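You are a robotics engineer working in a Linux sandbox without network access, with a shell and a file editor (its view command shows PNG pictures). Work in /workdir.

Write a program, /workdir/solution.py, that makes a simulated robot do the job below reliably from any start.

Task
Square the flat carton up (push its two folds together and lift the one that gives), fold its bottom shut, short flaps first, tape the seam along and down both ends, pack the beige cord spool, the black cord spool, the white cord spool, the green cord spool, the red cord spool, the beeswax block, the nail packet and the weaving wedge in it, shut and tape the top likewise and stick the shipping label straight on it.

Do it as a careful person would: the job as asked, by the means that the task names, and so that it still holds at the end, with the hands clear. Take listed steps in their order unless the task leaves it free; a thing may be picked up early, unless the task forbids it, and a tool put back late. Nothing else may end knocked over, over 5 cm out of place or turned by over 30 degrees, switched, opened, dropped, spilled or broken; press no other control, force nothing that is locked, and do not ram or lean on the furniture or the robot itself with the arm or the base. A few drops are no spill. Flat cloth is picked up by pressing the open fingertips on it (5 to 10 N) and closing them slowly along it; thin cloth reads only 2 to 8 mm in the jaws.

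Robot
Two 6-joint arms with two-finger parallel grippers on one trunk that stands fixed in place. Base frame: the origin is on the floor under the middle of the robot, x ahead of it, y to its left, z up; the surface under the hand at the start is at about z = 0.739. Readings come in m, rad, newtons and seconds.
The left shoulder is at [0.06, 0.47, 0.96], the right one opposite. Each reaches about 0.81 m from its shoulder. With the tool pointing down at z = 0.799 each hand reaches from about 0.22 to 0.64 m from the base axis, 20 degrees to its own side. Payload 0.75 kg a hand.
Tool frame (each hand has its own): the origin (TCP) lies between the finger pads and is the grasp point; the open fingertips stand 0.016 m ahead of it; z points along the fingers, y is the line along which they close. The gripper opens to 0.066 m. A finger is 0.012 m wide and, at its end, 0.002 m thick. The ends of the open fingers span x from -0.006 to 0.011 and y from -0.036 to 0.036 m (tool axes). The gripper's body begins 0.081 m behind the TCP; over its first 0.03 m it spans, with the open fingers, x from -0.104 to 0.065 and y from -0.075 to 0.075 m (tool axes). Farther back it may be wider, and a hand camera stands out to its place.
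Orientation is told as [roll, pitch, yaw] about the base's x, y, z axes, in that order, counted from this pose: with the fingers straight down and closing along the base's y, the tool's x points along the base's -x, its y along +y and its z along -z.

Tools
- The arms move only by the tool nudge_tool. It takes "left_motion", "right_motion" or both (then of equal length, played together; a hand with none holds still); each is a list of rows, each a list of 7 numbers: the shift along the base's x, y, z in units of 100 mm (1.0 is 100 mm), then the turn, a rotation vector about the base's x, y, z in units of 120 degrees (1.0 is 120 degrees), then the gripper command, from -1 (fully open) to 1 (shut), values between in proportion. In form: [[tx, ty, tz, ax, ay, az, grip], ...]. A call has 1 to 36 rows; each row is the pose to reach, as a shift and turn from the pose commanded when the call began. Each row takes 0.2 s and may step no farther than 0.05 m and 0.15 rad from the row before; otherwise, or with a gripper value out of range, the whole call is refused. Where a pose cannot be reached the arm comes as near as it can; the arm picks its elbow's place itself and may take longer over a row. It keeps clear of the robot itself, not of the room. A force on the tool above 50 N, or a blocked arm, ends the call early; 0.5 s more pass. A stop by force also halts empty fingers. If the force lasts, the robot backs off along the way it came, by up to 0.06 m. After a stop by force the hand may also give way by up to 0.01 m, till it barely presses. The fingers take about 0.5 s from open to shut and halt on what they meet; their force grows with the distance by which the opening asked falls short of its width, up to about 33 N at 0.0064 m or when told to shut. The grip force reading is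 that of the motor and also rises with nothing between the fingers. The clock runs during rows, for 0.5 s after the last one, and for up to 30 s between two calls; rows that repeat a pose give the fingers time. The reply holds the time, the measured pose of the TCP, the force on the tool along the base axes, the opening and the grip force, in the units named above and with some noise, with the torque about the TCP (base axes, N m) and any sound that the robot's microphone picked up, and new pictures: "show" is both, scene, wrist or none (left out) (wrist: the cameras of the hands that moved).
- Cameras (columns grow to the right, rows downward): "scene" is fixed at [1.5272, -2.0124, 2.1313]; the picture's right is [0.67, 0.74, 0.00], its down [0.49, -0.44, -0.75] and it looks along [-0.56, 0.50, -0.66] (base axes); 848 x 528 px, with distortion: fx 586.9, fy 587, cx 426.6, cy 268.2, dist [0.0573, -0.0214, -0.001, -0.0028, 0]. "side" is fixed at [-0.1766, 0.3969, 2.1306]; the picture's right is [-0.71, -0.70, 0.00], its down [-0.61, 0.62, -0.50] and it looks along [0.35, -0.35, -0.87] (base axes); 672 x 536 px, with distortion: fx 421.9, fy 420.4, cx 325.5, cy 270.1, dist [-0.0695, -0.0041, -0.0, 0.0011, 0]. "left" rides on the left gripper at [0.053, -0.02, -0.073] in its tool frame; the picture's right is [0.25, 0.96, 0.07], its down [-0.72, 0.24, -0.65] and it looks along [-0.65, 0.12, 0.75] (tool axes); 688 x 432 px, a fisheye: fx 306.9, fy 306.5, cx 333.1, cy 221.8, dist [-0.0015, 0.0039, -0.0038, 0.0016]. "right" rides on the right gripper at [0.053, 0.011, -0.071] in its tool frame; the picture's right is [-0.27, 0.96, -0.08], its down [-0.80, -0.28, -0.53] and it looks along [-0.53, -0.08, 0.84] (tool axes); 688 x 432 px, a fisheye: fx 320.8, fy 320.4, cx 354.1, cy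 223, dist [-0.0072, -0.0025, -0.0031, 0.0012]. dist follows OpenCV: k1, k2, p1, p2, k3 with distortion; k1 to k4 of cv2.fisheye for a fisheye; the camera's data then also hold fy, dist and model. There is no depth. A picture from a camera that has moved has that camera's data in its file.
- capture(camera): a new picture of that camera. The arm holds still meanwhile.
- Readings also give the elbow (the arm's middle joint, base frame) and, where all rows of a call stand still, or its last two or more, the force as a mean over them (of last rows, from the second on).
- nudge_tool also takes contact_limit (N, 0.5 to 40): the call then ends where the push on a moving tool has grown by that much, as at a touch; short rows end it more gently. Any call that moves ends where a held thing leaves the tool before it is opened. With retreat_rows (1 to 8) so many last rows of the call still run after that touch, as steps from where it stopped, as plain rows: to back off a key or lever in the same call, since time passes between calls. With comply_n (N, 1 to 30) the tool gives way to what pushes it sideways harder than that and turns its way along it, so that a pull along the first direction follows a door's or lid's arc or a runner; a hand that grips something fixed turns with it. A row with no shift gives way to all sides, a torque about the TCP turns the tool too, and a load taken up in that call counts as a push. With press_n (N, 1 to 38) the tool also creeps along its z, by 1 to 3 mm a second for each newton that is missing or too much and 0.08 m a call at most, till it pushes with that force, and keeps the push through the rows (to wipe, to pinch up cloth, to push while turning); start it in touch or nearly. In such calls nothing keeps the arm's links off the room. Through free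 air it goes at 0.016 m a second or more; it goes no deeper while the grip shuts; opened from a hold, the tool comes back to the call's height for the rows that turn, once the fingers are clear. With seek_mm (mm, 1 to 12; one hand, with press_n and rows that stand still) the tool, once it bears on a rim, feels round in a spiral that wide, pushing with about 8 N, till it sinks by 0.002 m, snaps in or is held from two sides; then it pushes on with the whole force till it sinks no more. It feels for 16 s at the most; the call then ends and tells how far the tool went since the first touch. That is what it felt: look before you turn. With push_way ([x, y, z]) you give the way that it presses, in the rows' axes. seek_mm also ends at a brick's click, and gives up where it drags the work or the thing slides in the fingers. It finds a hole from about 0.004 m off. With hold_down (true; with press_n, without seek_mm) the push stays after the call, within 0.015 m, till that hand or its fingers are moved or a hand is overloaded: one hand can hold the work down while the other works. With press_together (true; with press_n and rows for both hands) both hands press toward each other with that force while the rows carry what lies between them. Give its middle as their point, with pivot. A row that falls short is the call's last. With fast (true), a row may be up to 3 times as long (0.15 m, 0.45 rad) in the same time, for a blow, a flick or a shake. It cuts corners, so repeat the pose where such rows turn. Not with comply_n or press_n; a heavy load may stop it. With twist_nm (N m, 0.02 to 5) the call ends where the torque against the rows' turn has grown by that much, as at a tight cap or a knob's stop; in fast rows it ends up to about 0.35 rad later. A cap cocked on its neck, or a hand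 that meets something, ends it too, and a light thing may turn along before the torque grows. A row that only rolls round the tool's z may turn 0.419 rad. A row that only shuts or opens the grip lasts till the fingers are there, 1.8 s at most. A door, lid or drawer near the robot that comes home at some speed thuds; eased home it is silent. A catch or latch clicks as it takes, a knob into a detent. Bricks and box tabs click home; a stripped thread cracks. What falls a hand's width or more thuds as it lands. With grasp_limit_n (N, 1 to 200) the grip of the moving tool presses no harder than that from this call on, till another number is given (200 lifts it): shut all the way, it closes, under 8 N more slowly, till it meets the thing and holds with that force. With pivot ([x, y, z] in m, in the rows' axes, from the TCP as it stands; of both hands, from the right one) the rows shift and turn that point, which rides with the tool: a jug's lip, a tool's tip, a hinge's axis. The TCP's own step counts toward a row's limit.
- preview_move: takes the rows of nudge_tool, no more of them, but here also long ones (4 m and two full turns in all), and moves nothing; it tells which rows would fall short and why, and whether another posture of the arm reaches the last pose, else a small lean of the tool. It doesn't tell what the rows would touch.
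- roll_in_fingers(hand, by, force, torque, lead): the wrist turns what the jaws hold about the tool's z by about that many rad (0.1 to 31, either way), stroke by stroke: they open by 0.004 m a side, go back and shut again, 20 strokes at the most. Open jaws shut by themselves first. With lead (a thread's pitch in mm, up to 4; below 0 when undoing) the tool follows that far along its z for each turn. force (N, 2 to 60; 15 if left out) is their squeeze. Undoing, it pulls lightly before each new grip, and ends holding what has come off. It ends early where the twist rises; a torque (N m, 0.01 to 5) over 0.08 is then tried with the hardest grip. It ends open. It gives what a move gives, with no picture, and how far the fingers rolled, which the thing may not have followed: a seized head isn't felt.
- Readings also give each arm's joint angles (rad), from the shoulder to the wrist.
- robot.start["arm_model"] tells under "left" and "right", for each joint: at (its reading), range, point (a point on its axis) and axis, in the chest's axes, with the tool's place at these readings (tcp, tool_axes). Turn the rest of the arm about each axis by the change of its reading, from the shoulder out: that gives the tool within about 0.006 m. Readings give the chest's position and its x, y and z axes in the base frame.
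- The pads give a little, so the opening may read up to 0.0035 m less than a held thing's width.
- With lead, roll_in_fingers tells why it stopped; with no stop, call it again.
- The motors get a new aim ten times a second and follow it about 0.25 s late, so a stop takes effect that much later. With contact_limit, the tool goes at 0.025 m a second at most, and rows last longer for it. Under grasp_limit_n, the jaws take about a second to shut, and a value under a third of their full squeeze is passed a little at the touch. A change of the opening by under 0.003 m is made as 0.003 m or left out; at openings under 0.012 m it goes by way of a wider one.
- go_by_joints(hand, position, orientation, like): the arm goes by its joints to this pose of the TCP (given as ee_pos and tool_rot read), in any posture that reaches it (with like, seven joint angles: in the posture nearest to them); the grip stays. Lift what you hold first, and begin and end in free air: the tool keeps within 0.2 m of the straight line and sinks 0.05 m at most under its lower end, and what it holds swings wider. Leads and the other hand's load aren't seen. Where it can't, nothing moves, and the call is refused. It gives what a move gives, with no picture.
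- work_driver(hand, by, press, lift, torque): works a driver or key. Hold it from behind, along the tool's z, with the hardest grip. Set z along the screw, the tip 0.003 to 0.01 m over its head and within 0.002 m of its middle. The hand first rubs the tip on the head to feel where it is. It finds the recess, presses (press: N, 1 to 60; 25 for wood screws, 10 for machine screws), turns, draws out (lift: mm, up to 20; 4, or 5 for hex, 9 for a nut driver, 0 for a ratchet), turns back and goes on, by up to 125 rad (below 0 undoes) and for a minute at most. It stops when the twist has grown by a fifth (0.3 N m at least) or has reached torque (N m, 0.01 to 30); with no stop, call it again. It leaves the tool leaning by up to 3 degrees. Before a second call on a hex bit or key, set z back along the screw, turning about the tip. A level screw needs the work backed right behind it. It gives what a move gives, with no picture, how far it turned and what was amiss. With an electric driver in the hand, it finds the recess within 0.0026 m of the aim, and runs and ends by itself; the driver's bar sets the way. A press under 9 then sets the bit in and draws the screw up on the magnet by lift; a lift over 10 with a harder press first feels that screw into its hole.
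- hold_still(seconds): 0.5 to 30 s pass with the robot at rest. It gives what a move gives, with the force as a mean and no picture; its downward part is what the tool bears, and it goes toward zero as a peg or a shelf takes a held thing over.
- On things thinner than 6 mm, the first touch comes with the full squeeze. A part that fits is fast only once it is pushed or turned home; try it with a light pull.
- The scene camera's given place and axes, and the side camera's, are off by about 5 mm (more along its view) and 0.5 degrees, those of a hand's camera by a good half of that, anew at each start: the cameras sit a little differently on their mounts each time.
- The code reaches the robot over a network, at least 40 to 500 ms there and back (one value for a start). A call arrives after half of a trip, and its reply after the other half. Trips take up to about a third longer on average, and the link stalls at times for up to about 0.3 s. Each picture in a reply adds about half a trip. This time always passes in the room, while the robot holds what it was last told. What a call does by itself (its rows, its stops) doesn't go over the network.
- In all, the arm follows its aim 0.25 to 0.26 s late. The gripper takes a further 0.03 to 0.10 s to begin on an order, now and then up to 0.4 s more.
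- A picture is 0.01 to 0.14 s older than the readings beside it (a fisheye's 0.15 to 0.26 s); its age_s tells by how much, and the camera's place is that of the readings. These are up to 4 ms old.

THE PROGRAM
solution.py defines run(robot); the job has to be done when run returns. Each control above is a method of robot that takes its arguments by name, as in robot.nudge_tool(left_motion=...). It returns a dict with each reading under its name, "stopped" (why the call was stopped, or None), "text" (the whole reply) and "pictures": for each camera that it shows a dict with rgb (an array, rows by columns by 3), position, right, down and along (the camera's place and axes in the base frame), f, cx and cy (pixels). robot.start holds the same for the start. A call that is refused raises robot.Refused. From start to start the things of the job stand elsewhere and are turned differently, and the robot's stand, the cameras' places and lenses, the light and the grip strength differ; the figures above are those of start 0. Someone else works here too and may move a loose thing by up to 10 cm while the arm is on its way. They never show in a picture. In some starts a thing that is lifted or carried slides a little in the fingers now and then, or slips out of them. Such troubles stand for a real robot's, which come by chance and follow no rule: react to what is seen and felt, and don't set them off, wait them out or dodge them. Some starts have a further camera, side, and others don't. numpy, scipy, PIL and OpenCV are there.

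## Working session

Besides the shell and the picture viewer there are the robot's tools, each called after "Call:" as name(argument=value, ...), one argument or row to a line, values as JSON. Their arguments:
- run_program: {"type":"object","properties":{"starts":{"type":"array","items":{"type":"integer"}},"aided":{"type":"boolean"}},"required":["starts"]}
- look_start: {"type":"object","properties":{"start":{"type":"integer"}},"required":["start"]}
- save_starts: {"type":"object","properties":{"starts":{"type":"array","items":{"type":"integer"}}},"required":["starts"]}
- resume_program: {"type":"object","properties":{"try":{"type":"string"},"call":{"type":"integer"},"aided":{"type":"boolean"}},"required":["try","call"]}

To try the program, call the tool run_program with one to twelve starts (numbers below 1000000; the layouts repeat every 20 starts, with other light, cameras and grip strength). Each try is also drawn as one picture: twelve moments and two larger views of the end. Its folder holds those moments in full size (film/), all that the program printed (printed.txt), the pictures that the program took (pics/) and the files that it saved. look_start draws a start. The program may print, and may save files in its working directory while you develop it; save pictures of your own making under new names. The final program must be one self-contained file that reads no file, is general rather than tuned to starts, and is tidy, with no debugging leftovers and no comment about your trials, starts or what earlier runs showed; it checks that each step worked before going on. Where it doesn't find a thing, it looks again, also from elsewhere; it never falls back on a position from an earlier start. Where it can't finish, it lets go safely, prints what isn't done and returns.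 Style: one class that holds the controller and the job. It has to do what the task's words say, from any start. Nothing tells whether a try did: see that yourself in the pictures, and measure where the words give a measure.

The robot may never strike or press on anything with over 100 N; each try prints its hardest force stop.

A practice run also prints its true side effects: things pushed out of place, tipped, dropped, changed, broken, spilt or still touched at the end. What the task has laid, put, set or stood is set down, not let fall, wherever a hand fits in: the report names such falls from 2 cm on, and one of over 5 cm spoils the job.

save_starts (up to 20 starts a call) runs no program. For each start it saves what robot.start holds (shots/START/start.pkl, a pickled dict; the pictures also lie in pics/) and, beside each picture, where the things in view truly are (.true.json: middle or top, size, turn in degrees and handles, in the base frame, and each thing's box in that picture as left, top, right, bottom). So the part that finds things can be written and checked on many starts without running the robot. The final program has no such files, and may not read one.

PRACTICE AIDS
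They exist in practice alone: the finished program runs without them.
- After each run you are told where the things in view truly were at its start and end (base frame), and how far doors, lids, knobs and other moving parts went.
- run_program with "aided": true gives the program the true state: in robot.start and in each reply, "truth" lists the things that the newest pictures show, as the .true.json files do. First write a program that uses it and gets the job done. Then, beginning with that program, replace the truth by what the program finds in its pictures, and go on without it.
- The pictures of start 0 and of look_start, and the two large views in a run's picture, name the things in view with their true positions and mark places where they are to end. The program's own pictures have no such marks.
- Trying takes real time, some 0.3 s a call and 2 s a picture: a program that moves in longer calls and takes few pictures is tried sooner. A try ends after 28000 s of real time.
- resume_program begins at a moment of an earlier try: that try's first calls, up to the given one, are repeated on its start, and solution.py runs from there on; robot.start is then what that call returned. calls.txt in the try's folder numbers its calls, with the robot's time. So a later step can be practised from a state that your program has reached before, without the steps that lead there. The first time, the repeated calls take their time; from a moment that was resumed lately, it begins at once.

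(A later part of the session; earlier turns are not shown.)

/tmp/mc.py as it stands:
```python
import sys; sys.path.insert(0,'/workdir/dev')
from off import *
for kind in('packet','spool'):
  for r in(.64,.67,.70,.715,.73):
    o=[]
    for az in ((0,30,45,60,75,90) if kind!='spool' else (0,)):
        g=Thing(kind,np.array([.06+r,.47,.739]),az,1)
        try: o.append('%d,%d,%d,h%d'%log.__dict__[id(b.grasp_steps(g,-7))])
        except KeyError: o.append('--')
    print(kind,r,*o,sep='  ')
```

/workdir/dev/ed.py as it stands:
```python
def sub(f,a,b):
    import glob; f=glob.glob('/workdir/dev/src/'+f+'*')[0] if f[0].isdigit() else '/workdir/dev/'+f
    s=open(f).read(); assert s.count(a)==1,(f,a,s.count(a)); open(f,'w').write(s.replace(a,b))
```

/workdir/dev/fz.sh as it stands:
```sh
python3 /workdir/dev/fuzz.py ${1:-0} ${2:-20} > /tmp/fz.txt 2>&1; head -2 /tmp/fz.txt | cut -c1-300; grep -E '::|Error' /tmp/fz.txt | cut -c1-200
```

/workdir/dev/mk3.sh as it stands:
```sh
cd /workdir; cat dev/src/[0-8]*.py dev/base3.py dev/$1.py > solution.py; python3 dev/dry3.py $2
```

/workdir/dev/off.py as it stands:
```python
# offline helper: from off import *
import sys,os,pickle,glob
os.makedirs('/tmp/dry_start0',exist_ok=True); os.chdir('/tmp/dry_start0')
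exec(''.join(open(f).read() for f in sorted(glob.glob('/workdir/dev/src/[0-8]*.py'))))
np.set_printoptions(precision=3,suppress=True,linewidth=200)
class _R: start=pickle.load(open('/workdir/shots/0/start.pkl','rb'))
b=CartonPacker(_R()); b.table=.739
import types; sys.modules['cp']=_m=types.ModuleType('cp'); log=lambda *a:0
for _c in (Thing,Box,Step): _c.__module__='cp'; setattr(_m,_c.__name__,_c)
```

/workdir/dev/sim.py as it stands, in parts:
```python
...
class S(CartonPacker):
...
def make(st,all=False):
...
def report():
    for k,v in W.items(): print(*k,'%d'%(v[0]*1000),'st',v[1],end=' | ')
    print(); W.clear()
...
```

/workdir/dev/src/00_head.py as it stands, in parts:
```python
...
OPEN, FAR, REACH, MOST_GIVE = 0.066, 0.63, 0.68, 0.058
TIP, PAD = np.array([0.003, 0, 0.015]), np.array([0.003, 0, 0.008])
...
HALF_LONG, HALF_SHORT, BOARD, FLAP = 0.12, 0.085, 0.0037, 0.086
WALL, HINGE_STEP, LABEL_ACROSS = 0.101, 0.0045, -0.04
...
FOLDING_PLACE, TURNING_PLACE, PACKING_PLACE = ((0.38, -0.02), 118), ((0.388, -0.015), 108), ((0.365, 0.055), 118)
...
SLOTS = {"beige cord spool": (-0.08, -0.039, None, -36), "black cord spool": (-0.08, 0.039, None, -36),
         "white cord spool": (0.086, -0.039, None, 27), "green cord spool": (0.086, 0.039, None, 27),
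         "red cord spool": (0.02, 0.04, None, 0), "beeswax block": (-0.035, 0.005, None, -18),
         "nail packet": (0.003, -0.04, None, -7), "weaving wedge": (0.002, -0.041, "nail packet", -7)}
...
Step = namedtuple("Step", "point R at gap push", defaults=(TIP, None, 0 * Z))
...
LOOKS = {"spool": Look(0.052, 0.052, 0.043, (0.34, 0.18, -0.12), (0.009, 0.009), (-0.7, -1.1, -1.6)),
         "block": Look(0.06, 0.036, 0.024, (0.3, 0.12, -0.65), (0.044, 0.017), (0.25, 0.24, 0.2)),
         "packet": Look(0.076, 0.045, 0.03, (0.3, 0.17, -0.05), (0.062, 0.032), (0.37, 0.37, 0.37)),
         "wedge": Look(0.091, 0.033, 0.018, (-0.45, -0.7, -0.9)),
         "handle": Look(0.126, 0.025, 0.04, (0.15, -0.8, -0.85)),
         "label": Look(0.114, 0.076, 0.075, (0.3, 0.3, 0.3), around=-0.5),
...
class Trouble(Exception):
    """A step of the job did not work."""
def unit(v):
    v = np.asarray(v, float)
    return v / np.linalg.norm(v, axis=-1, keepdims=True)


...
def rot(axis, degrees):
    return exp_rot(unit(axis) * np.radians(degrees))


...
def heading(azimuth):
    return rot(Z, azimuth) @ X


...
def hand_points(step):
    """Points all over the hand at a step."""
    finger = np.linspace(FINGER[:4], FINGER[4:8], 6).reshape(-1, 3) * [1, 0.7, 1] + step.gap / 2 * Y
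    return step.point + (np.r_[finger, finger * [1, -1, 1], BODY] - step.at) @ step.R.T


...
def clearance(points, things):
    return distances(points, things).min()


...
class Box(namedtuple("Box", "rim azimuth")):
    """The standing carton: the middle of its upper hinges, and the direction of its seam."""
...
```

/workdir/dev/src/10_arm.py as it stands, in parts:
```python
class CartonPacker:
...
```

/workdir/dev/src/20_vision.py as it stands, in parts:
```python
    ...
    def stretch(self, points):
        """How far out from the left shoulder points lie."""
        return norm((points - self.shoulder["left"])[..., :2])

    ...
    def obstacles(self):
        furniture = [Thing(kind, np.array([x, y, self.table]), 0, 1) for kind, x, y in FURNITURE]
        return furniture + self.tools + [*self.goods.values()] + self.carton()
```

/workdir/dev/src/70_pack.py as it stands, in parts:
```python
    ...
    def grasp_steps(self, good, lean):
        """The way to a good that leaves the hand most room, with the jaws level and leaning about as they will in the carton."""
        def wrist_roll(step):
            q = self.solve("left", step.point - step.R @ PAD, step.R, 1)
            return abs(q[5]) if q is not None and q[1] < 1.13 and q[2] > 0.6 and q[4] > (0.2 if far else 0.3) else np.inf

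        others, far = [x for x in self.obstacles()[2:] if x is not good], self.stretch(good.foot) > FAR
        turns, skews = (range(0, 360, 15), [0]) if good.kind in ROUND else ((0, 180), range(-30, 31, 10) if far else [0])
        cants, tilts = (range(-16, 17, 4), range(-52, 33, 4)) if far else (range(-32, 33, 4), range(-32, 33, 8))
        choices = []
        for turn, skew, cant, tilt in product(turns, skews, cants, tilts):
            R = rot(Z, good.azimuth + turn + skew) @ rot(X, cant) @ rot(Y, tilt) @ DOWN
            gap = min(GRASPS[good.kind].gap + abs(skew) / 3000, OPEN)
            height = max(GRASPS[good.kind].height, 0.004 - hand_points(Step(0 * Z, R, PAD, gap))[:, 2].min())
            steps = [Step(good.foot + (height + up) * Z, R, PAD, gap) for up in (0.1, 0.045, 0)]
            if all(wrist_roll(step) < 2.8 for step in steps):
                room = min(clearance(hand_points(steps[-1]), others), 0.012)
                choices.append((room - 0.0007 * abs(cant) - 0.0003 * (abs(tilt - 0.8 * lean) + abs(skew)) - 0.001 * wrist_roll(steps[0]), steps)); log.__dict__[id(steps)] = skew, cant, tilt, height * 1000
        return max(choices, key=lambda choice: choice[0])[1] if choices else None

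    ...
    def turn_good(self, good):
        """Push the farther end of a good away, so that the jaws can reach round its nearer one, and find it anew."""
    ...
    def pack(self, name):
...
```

```bash
cd /workdir && python3 - <<'E'
import sys; sys.path.insert(0,'/workdir/dev')
from ed import sub
sub('70','(0.2 if far else 0.3)','(0.15 if far else 0.3)')
sub('70','''        choices = []
        for turn, skew''','''        end = max((side * heading(good.azimuth) for side in (1, -1)), key=lambda way: way @ (self.shoulder["left"] - good.foot))
        foot, choices = good.foot + (self.stretch(good.foot) > REACH) * (LOOKS[good.kind].length / 2 - 0.026) * end, []
        for turn, skew''')
sub('70','steps = [Step(good.foot + (height + up) * Z, R, PAD, gap)','steps = [Step(foot + (height + up) * Z, R, PAD, gap)')
E
python3 /tmp/mc.py | sed -n '3,5p;10p'; sed -n 1,45p dev/sim.py | cut -c1-220
```

```text
packet  0.7  0,0,-36,h16  -10,0,-40,h16  -20,0,-44,h16  -30,-4,-48,h16  --  --
packet  0.715  0,0,-40,h16  -20,0,-44,h16  -30,0,-48,h16  -30,-16,-44,h21  --  --
packet  0.73  0,-8,-52,h17  -20,-8,-52,h17  --  --  --  --
spool  0.73  --
# kinematic dry run against the true obstacles of all layouts: from sim import *; b=make(st); ...; report()
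import sys; sys.path.insert(0,'/workdir/dev')
import off
from off import *
O=pickle.load(open('/workdir/dev/obs.pkl','rb')); off.log=lambda *a:0; W={}
ALL=[Thing(*t)._replace(match=st) for st in O for t in O[st][1]]
class S(CartonPacker):
    def command(b,h,q):
        p,R=b.chain(h,q)[:2]; P=hand_points(Step(p,R,0*Z,b.gap[h])); f=sys._getframe()
        while f.f_code.co_name in('command','play','move','both','swing','ready','ready_both','look','grip','settle'): f=f.f_back
        D=[('table',P[48:,2].min()-b.table,''),('platform',np.maximum(P[:,0]-.2,P[:,2]-.833).min(),'')]
        if P[:,2].min()<b.table+.09 and b.check: P=P[P[:,2]<b.table+.09]; D+=[(t.kind,clearance(P,[t._replace(foot=np.r_[t.foot[:2],b.table])]),t.match) for t in b.obs if norm(P-t.foot).min()<.13]
        if sys._getframe(2).f_code.co_name=='swing':
            A=hand_points(Step(p,R,0*Z,b.gap[h])); o=HANDS[h=='left']
            if b.box or b.opening>25: D.append(('BOX',clearance(A,b.obstacles()[-1:]),''))
            D.append(('HAND',norm(A[::3,None]-hand_points(Step(*b.chain(o,b.aim[o])[:2],0*Z,b.gap[o]))[::2]).min()-.02,''))
        for n,d,st in D:
            k=(f.f_code.co_name,f.f_lineno-f.f_code.co_firstlineno,h[0],n)
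            if d<b.margin and d<W.get(k,(1,))[0]: W[k]=(d,st)
        return super().command(h,q)
    def dbg(b,*a): pass
    troll=tgun=cap=say=inbox=tlabel=dbg
    def view(b,h,**k): return None
    def fit(b,v,f,s,g,*a): return np.array(g,float),1
    def grip(b,h,gap,*a,**k):
        f=sys._getframe(1); w=LOOKS[f.f_locals['good'].kind].width if 'good' in f.f_locals else .022
        super().grip(h,gap or w,*a,**k); return w
    def find_flat(b): [b.look(h,CARTON_LOOKS[5:6]) for h in HANDS]; b.flat=b.flat+b.jit*np.random.uniform(-1,1,4)*[.015,.03,0,5]*(b.opening>25)
    jit=0
    def gun_sits_well(b): return True
    def shows_tape(b,v): return True
    def span(b): return {'crack_open':.41-.012*(abs(b.push['left'][1])<9.5),'squeeze':.25}[sys._getframe(1).f_code.co_name]
    def lay_tape(b): super().lay_tape(); return True
    def find_tools(b,v): return b.tools
    def spot(b,v,kind,a): return [min((t._replace(match=1) for t in b.goods.values()),key=lambda t:norm(t.foot[:2]-a.mean(1)))]
    def find_box(b,hands=HANDS): [b.look(h,BOX_LOOKS) for h in hands]; b.flaps=flaps()
def flaps():
    f=sys._getframe(2); n=f.f_code.co_name; n=f.f_back.f_code.co_name+'_' if n=='bring' else n
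    return np.array([{'fold':46,'tape_seam_':46,'tape_':90,'label_':90}.get(n,0)]*2)
def make(st,all=False):
    class R:
        start=off._R.start
        def nudge_tool(s,**k):
            o=dict(b.reading); o['text']='heard: rip snap'; o['stopped']=None
            for h in HANDS: o[h+'_joint angles']=np.insert(b.aim[h],2,0)
```

```bash
cd /workdir && sed -n 46,60p dev/sim.py | cut -c1-250; cat >> dev/sim.py <<'E'
S.T={}
def _fg(b,v): b.goods_in_doubt=False
S.find_goods=_fg
def _tg(b,g):
    CartonPacker.turn_good(b,g); n=[k for k in b.goods if b.goods[k] is g][0]; out=unit((g.foot-b.shoulder['left'])*[1,1,0]); a=heading(g.azimuth); a=a*np.sign(a@out)
    b.goods[n]=g._replace(foot=g.foot+.011*out,azimuth=g.azimuth+35*np.sign(np.cross(a,out)[2]))
S.turn_good=_tg
E
sh dev/mk3.sh f19 0 | tail -2; time sh dev/fz.sh
```

```text
            b.fast+=k.get('fast',0); b.t+=.7+.2*len(k.get('left_motion',k.get('right_motion',[])))+k.get('seconds',0)
            o['time']=b.t; return o
        hold_still=go_by_joints=nudge_tool
    b=S(R()); b.flat=O[st][0]; b.table=b.flat[2]; T=[Thing(*t)._replace(match=st) for t in O[st][1]]; b.obs=ALL if all else T; b.tools=[t for k in('label','handle','feeder','roll') for t in T if t.kind==k]; b.goods=dict(zip(SLOTS,[t._replace(match=1)
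    b.aim={h:np.array(PARK,float) for h in HANDS}; return b
def report():
    for k,v in W.items(): print(*k,'%d'%(v[0]*1000),'st',v[1],end=' | ')
    print(); W.clear()
def show(b,h,steps,bend):
    r=b.range[h]; b.range[h]=r*0+[-9,9]; Q=[b.solve(h,s.point-s.R@s.at,s.R,bend) for s in steps]; b.range[h]=r
    print(h,bend,'off',b.offset[h][3:].round(2),*[q if q is None else '(%.1f %.1f %.1f)'%tuple(q[3:]) for q in Q])
def verbose():
    P=S.posture; Mv=S.move
    def posture(b,h,steps,*a):
        try: return P(b,h,steps,*a)
dry END 0

0 [0.  1.3 0. ] 0 [0.  1.3 0. ] 0 [0.  1.3 0. ] 1 [0.  1.3 0. ] 1 [0.  1.3 0. ] 1 [0.  1.3 0. ] 2 [0.  1.3 0. ] 2 [0.  1.3 0. ] 2 [0.  1.3 0. ] 3 [0.  1.3 0. ] 3 [0.  1.3 0. ] 3 [0.  1.3 0. ] 4 [0.  1.3 0. ] 4 [0.  1.3 0. ] 4 [0.  1.3 0. ] 5 [0.  1.3 0. ] 5 [0.  1.3 0. ] 5 [0.  1.3 0. ] 6 [0.  1.3 0
20 pack the bee pick 1310 the beeswax block did not come u :: raise Trouble(f"the {name} did not come up squarely")
20 pack the bee pick 1310 the beeswax block did not come u :: raise Trouble(f"the {name} did not come up squarely")
20 pack the nai pick 1310 the nail packet did not come up  :: raise Trouble(f"the {name} did not come up squarely")
20 pack the wea pick 1310 the weaving wedge did not come u :: raise Trouble(f"the {name} did not come up squarely")
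real	3m53.143s
user	3m49.627s
sys	0m0.140s
```

```bash
cd /workdir && python3 - <<'E'
import sys; sys.path.insert(0,'/workdir/dev')
from ed import sub
sub('70','''        if not 0.7 * width < self.reading["left_finger_gap"] < 1.28 * LOOKS[good.kind].width:
            raise Trouble(f"the {name} did not come up squarely")''','''        if self.reading["left_finger_gap"] < 0.7 * width:
            raise Trouble(f"the {name} did not come up")''')
E
cat > dev/mcg.py <<'E'
# Monte Carlo of moved goods
import sys,traceback; sys.path.insert(0,'/workdir/dev')
from sim import *
import sim
from collections import Counter; C=Counter(); N=0
rng=np.random.default_rng(int(sys.argv[1])); S.margin=-.002; S.check=False
for st in O:
  for k,name in enumerate(SLOTS):
    for rep in range(2):
        b=make(st); b.goods_in_doubt=False; b.box=Box(np.array([*PACKING_PLACE[0],b.table+WALL+BOARD]),PACKING_PLACE[1]); b.packed=list(SLOTS)[:k]; b.goods={n:g for n,g in b.goods.items() if n not in b.packed}
        g=b.goods[name]
        for _ in range(50):
            f=g.foot+rng.uniform(.055,.085)*heading(rng.uniform(0,360)); L=LOOKS[g.kind]; P=f+np.array([[x*L[0]/2,y*L[1]/2,0] for x in(-1,0,1) for y in(-1,0,1)])*(.8 if g.kind=='spool' else 1)@rot(Z,g.azimuth).T
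            if clearance(P,[t for t in b.obstacles()[2:] if t is not g])>.008 and P[:,0].min()>.235: break
        b.goods[name]=g=g._replace(foot=f); N+=1
        try:
            s=b.grasp_steps(g,SLOTS[name][3]); c=min(clearance(hand_points(x),[t for t in b.obstacles()[2:] if t is not g]) for x in s) if s else 1
            if c<-.002: print(st,name[:5],f[:2],'clear %.0f'%(c*1000),min((t for t in b.obstacles()[2:] if t is not g),key=lambda t:clearance(hand_points(s[2]),[t])).kind)
            b.pack(name)
        except Trouble as e: print(st,name[:5],f[:2],'r%.2f'%b.stretch(f),traceback.extract_tb(e.__traceback__)[3][2] if len(traceback.extract_tb(e.__traceback__))>3 else '',str(e)[:60])
print(N); report()
E
export OMP_NUM_THREADS=1; time (python3 dev/mcg.py 0 > /tmp/a0 2>&1 & python3 dev/mcg.py 1 >/tmp/a1 2>&1; wait); cat /tmp/a0 /tmp/a1 | cut -c1-400
```

```text
Still running in the background as job /tmp/bash_jobs.1000/521ae56b04db (pid 20001).
```

```bash
cat /tmp/bash_jobs.1000/521ae56b04db/stdout | cut -c1-600 | head -50
```

```text
320
seize 11 l spool -22 st 9 | seize 10 l spool -20 st 15 | pick 17 l spool -20 st 2 | seize 10 l block -13 st 14 | seize 11 l block -13 st 9 | pick 17 l block -7 st 9 | seize 10 l wedge -8 st 19 | seize 11 l wedge -14 st 19 | slide_good 6 l spool -22 st 6 | slide_good 8 l spool -9 st 6 | slide_good 9 l spool -3 st 6 | seize 4 l spool 3 st 2 | seize 10 l packet -14 st 7 | seize 11 l packet -11 st 4 |
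320
seize 11 l spool -24 st 16 | seize 10 l spool -24 st 12 | pick 17 l spool -24 st 16 | seize 10 l block -17 st 3 | seize 10 l wedge -14 st 6 | seize 10 l packet -16 st 10 | seize 11 l packet -22 st 10 | seize 11 l block -12 st 10 | pick 17 l block -7 st 10 | seize 11 l wedge -15 st 17 | slide_good 6 l spool -23 st 6 | slide_good 8 l spool -17 st 4 | slide_good 9 l spool -9 st 4 | pick 17 l packet -
```

```bash
cd /workdir && ls && ls dev | head -100 && cat dev/final.py && cat dev/mk3.sh && wc -l dev/src/*
```

```text
dev
pics
runs
shots
solution.py
start0
base0.py
base1.py
base2.py
base3.py
cal1.pkl
cal1.py
cal2.py
cal3.py
calib.pkl
calib2.pkl
calib3.pkl
cam0.py
ck.py
design.py
design2.py
design3.py
dry.py
dry3.py
e1.py
e10.py
e11.py
e12.py
e13.py
e14.py
e15.py
e16.py
e17.py
e18.py
e19.py
e2.py
e20.py
e21.py
e22.py
e23.py
e3.py
e4.py
e5.py
e6.py
e7.py
e8.py
e9.py
ed.py
f1.py
f10.py
f11.py
f12.py
f13.py
f14.py
f15.py
f16.py
f17.py
f18.py
f19.py
f2.py
f20.py
f3.py
f4.py
f5.py
f6.py
f7.py
f8.py
f9.py
final.py
final_v2.py
final_v3.py
fm.sh
fr.py
fuzz.py
fz.sh
g0.py
g1.py
g2.py
gd.pkl
gd.py
ge.py
gf.py
gg.py
gpi.pkl
gs.py
gt.py
gu.py
gunpics.py
gw.py
h1.py
h2.py
hull.py
k.py
kin0.py
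l.sh
layouts.py
lg.sh
lw.py
marg.py
mark_air.pkl
mark_down.pkl
mark_flap0.pkl
mark_gun.pkl
mark_held.pkl
mark_short0.pkl
mark_shut0.pkl
# builds the self-contained solution.py from dev/src
import re,glob,ast
s=''.join(open(f).read().rstrip('\n')+'\n\n' for f in sorted(glob.glob('/workdir/dev/src/[0-8]*.py')))
s=s.replace('class CartonPacker:\n\n','class CartonPacker:\n')
s=re.sub(r'\n\n\n(    \S)',r'\n\n\1',s)
s=s.replace('log(self.grip("right", 0, hold=5, grasp_limit_n=200))','self.grip("right", 0, hold=5, grasp_limit_n=200)').replace('; self.view("right")\n','\n')
s=s.replace('  self.dbg(); ','  ')
s=re.sub(r'; (log\(|self\.(dbg|troll|inbox|tlabel)\().*','',s)
s=re.sub(r'\n +log\(.*','',s)
s=s.replace('self.note(trouble)','print(f"Trouble: {trouble}")')
s+='\ndef run(robot):\n    CartonPacker(robot).work()\n'
assert not re.search(r'(?<![\w.])log\(|dbg|troll|inbox|tlabel|\.note',s),[l for l in s.split('\n') if re.search(r'(?<![\w.])log\(|dbg|troll|inbox|tlabel|\.note',l)]
tree=ast.parse(s); names=[n.id for n in ast.walk(tree) if isinstance(n,ast.Name)]+[n.attr for n in ast.walk(tree) if isinstance(n,ast.Attribute)]
defs=[n.name for n in ast.walk(tree) if isinstance(n,(ast.FunctionDef,ast.alias))]
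print('unused',[d for d in defs if d not in names and d not in('run','__init__','numpy')],[n for n in set(names) if n.isupper() and names.count(n)==1 and not hasattr(__import__('cv2'),n)],'lines',s.count('\n'),'longest',max(map(len,s.split('\n'))),'semicolons',len(re.findall(r'^[^"#\n]*;',s,re.M)))
open('/workdir/solution.py','w').write(s)
cd /workdir; cat dev/src/[0-8]*.py dev/base3.py dev/$1.py > solution.py; python3 dev/dry3.py $2
  263 dev/src/00_head.py
  247 dev/src/10_arm.py
  209 dev/src/20_vision.py
  167 dev/src/30_open.py
   78 dev/src/40_flaps.py
   61 dev/src/50_turn.py
  201 dev/src/60_tape.py
  136 dev/src/70_pack.py
   65 dev/src/75_label.py
   47 dev/src/80_job.py
 1474 total
```

```bash
cd /workdir && cat dev/src/70_pack.py
```

```text
    # ------------------------------------------------------------------ packing

    def grasp_steps(self, good, lean):
        """The way to a good that leaves the hand most room, with the jaws level and leaning about as they will in the carton."""
        def wrist_roll(step):
            q = self.solve("left", step.point - step.R @ PAD, step.R, 1)
            return abs(q[5]) if q is not None and q[1] < 1.13 and q[2] > 0.6 and q[4] > (0.15 if far else 0.3) else np.inf

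        others, far = [x for x in self.obstacles()[2:] if x is not good], self.stretch(good.foot) > FAR
        turns, skews = (range(0, 360, 15), [0]) if good.kind in ROUND else ((0, 180), range(-30, 31, 10) if far else [0])
        cants, tilts = (range(-16, 17, 4), range(-52, 33, 4)) if far else (range(-32, 33, 4), range(-32, 33, 8))
        end = max((side * heading(good.azimuth) for side in (1, -1)), key=lambda way: way @ (self.shoulder["left"] - good.foot))
        foot, choices = good.foot + (self.stretch(good.foot) > REACH) * (LOOKS[good.kind].length / 2 - 0.026) * end, []
        for turn, skew, cant, tilt in product(turns, skews, cants, tilts):
            R = rot(Z, good.azimuth + turn + skew) @ rot(X, cant) @ rot(Y, tilt) @ DOWN
            gap = min(GRASPS[good.kind].gap + abs(skew) / 3000, OPEN)
            height = max(GRASPS[good.kind].height, 0.004 - hand_points(Step(0 * Z, R, PAD, gap))[:, 2].min())
            steps = [Step(foot + (height + up) * Z, R, PAD, gap) for up in (0.1, 0.045, 0)]
            if all(wrist_roll(step) < 2.8 for step in steps):
                room = min(clearance(hand_points(steps[-1]), others), 0.012)
                choices.append((room - 0.0007 * abs(cant) - 0.0003 * (abs(tilt - 0.8 * lean) + abs(skew)) - 0.001 * wrist_roll(steps[0]), steps)); log.__dict__[id(steps)] = skew, cant, tilt, height * 1000
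        return max(choices, key=lambda choice: choice[0])[1] if choices else None

    def seize(self, name, grasp):
        """Shut the jaws on a good; gives its width."""
        good = self.goods[name]; log('grasp', log.__dict__[id(grasp)])
        self.ready("left", grasp, [1])
        self.move(left=grasp[1], speed=0.1)
        seen, = self.spot([self.view("left")], good.kind, good.foot[:2, None] + [-0.02, 0.02]); log(name, good.foot, good.azimuth, round(good.match, 2), seen.foot - good.foot, round(seen.match, 2), self.T.get(name, {}).get('centre'), self.T.get(name, {}).get('yaw'))
        if seen.match < 0.4 or norm(seen.foot - good.foot) > 0.012:
            if not self.failures:
                raise Trouble(f"the {name} is not where it was")
            seen = good
        self.move(left=[step._replace(point=step.point + 0.7 * (seen.foot - good.foot)) for step in grasp[1:]]); self.dbg()
        width = self.grip("left", 0, hold=6, grasp_limit_n=GRASPS[good.kind].squeeze); log('width', width)
        if not 0.7 < width / LOOKS[good.kind].width < 1.38:
            raise Trouble(f"the fingers missed the {name}")
        return width

    def slide_good(self, name, way):
        """Slide the good in the jaws about this way, to where it has most room, and find it anew."""
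        good = self.goods[name]
        others = [x for x in self.obstacles()[2:] if x is not good]
        way = max((rot(Z, turn) @ way for turn in (0, 25, -25, 50, -50)),
                  key=lambda way: min(clearance(good.foot + np.outer([0.6, 1], way), others), 0.055)); log('DRAW', way)
        self.move(left=self.here("left", way + 0.004 * Z))
        self.goods[name] = good._replace(foot=good.foot + way)
        self.grip("left", min(OPEN, self.reading["left_finger_gap"] + 0.02))
        self.move(left=self.here("left", 0.1 * Z), speed=0.1)
        self.find_goods(self.look("left", GOODS_LOOKS))

    def turn_good(self, good):
        """Push the farther end of a good away, so that the jaws can reach round its nearer one, and find it anew."""
        out = unit((good.foot - self.shoulder["left"]) * [1, 1, 0])
        along, across = (way * np.sign(way @ out) for way in rot(Z, good.azimuth).T[:2])
        length, width = LOOKS[good.kind][:2]
        end = good.foot + (length / 2 - 0.014) * along - width / 2 * across + 0.01 * Z
        steps = [Step(end + deep * across - max(deep, 0) / 4 * along + up * Z, tool_axes(out - Z, np.cross(Z, out)), gap=0)
                 for deep, up in ((-0.02, 0.09), (-0.014, 0), (0.35 * length, 0), (0, 0.01), (-0.02, 0.09))]; log('TURN', good.foot, good.azimuth)
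        self.ready("left", steps, [1])
        self.move(left=steps[1:], speed=0.04)
        self.find_goods(self.look("left", GOODS_LOOKS))

    def pick(self, name):
        """Lift a good, after bringing it to where the jaws reach it squarely; gives its width and how high up it is held."""
        for _ in range(5):
            good = self.goods[name]
            if good.match < 0.4:
                raise Trouble(f"the {name} is not to be seen")
            grasp, stretch = self.grasp_steps(good, SLOTS[name][3]), self.stretch(good.foot)
            if grasp:
                width = self.seize(name, grasp)
                if stretch < (0.56 if abs(grasp[2].R[2, 1]) > 0.1 else FAR):
                    break
                self.slide_good(name, max(0.08, stretch - 0.58) * unit((self.shoulder["left"] - good.foot) * [1, 1, 0]))
            elif good.kind not in ROUND and stretch > FAR:
                self.turn_good(good)
        else:
            raise Trouble(f"the {name} is out of reach")
        self.held = name, [step._replace(gap=None) for step in (grasp[0], self.here("left"))]
        self.move(left=self.held[1][0], speed=0.08, hold=2)
        if self.reading["left_finger_gap"] < 0.7 * width:
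            raise Trouble(f"the {name} did not come up")
        return width, grasp[2].point[2] - good.foot[2]

    def put_back(self):
        """Set the held good down where it was taken; one that slipped out over the carton is in it."""
        (name, way_down), self.held = self.held, None
        hand = self.here("left")
        if self.grip("left", 0) > 0.5 * LOOKS[kind_of(name)].width:
            self.move(left=self.here("left", -0.1 * hand.R[:, 2]))
            self.ready("left", way_down)
            self.move(left=way_down[1])
        elif np.all(np.abs((hand.point - self.box.rim) @ rot(Z, self.box.azimuth))[:2] < [HALF_LONG, HALF_SHORT]):
            self.packed.append(name)
            self.move(left=self.over_slot(name))

    def slot(self, name, height, share=1.0):
        """The hand over a good's place, leaning so that its body stays midway between the flaps."""
        box, (along, across, _, lean) = self.box, SLOTS[name]
        R = rot(box.s, -590 * across * share / np.cos(np.radians(0.8 * lean))) @ rot(box.n, lean * share) @ tool_axes(-Z, box.n)
        return Step(box.point(along * share, across * share, height - box.rim[2]), R, PAD)

    def over_slot(self, name):
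        return self.slot(name, self.box.rim[2] + FLAP + 0.06, 0.6)

    def pack(self, name):
        if name in self.packed:
            return
        if self.goods_in_doubt:
            self.bring(*PACKING_PLACE)
            self.find_goods(self.look("left", GOODS_LOOKS))
        self.park("right")
        look, (_, across, bearer, _) = LOOKS[kind_of(name)], SLOTS[name]
        width, height = self.pick(name)
        floor = self.table + BOARD + (LOOKS[kind_of(bearer)].height if bearer else 0) + HINGE_STEP
        above = self.over_slot(name)
        down = [self.slot(name, floor + height + 4 * abs(across) * look.width + up) for up in (0.1, 0.02, 0)]
        between = above._replace(point=self.box.point(0.17, 0.03, FLAP + 0.07))
        self.ready("left", [between, above] + down)
        self.move(left=[above, down[0]], speed=0.12)
        self.move(left=down[1], speed=0.06)
        try:
            self.move(left=down[2]._replace(push=-2 * Z), speed=0.03, hold=1); self.dbg()
        except Trouble:  # a good that settles in the fingers as it lands ends the move
            self.hop("left", self.joints("left")); log('SETTLED')
        if self.reading["left_finger_gap"] < 0.5 * width:
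            raise Trouble(f"the {name} slipped out of the fingers")
        self.held = None
        self.grip("left", min(OPEN, width + 0.012))
        self.packed.append(name)
        del self.goods[name]
        self.move(left=self.slot(name, down[2].point[2] + 0.028, 0.78)); self.dbg()
        self.move(left=above, speed=0.12); self.inbox()
        self.move(left=between, speed=0.12)
```

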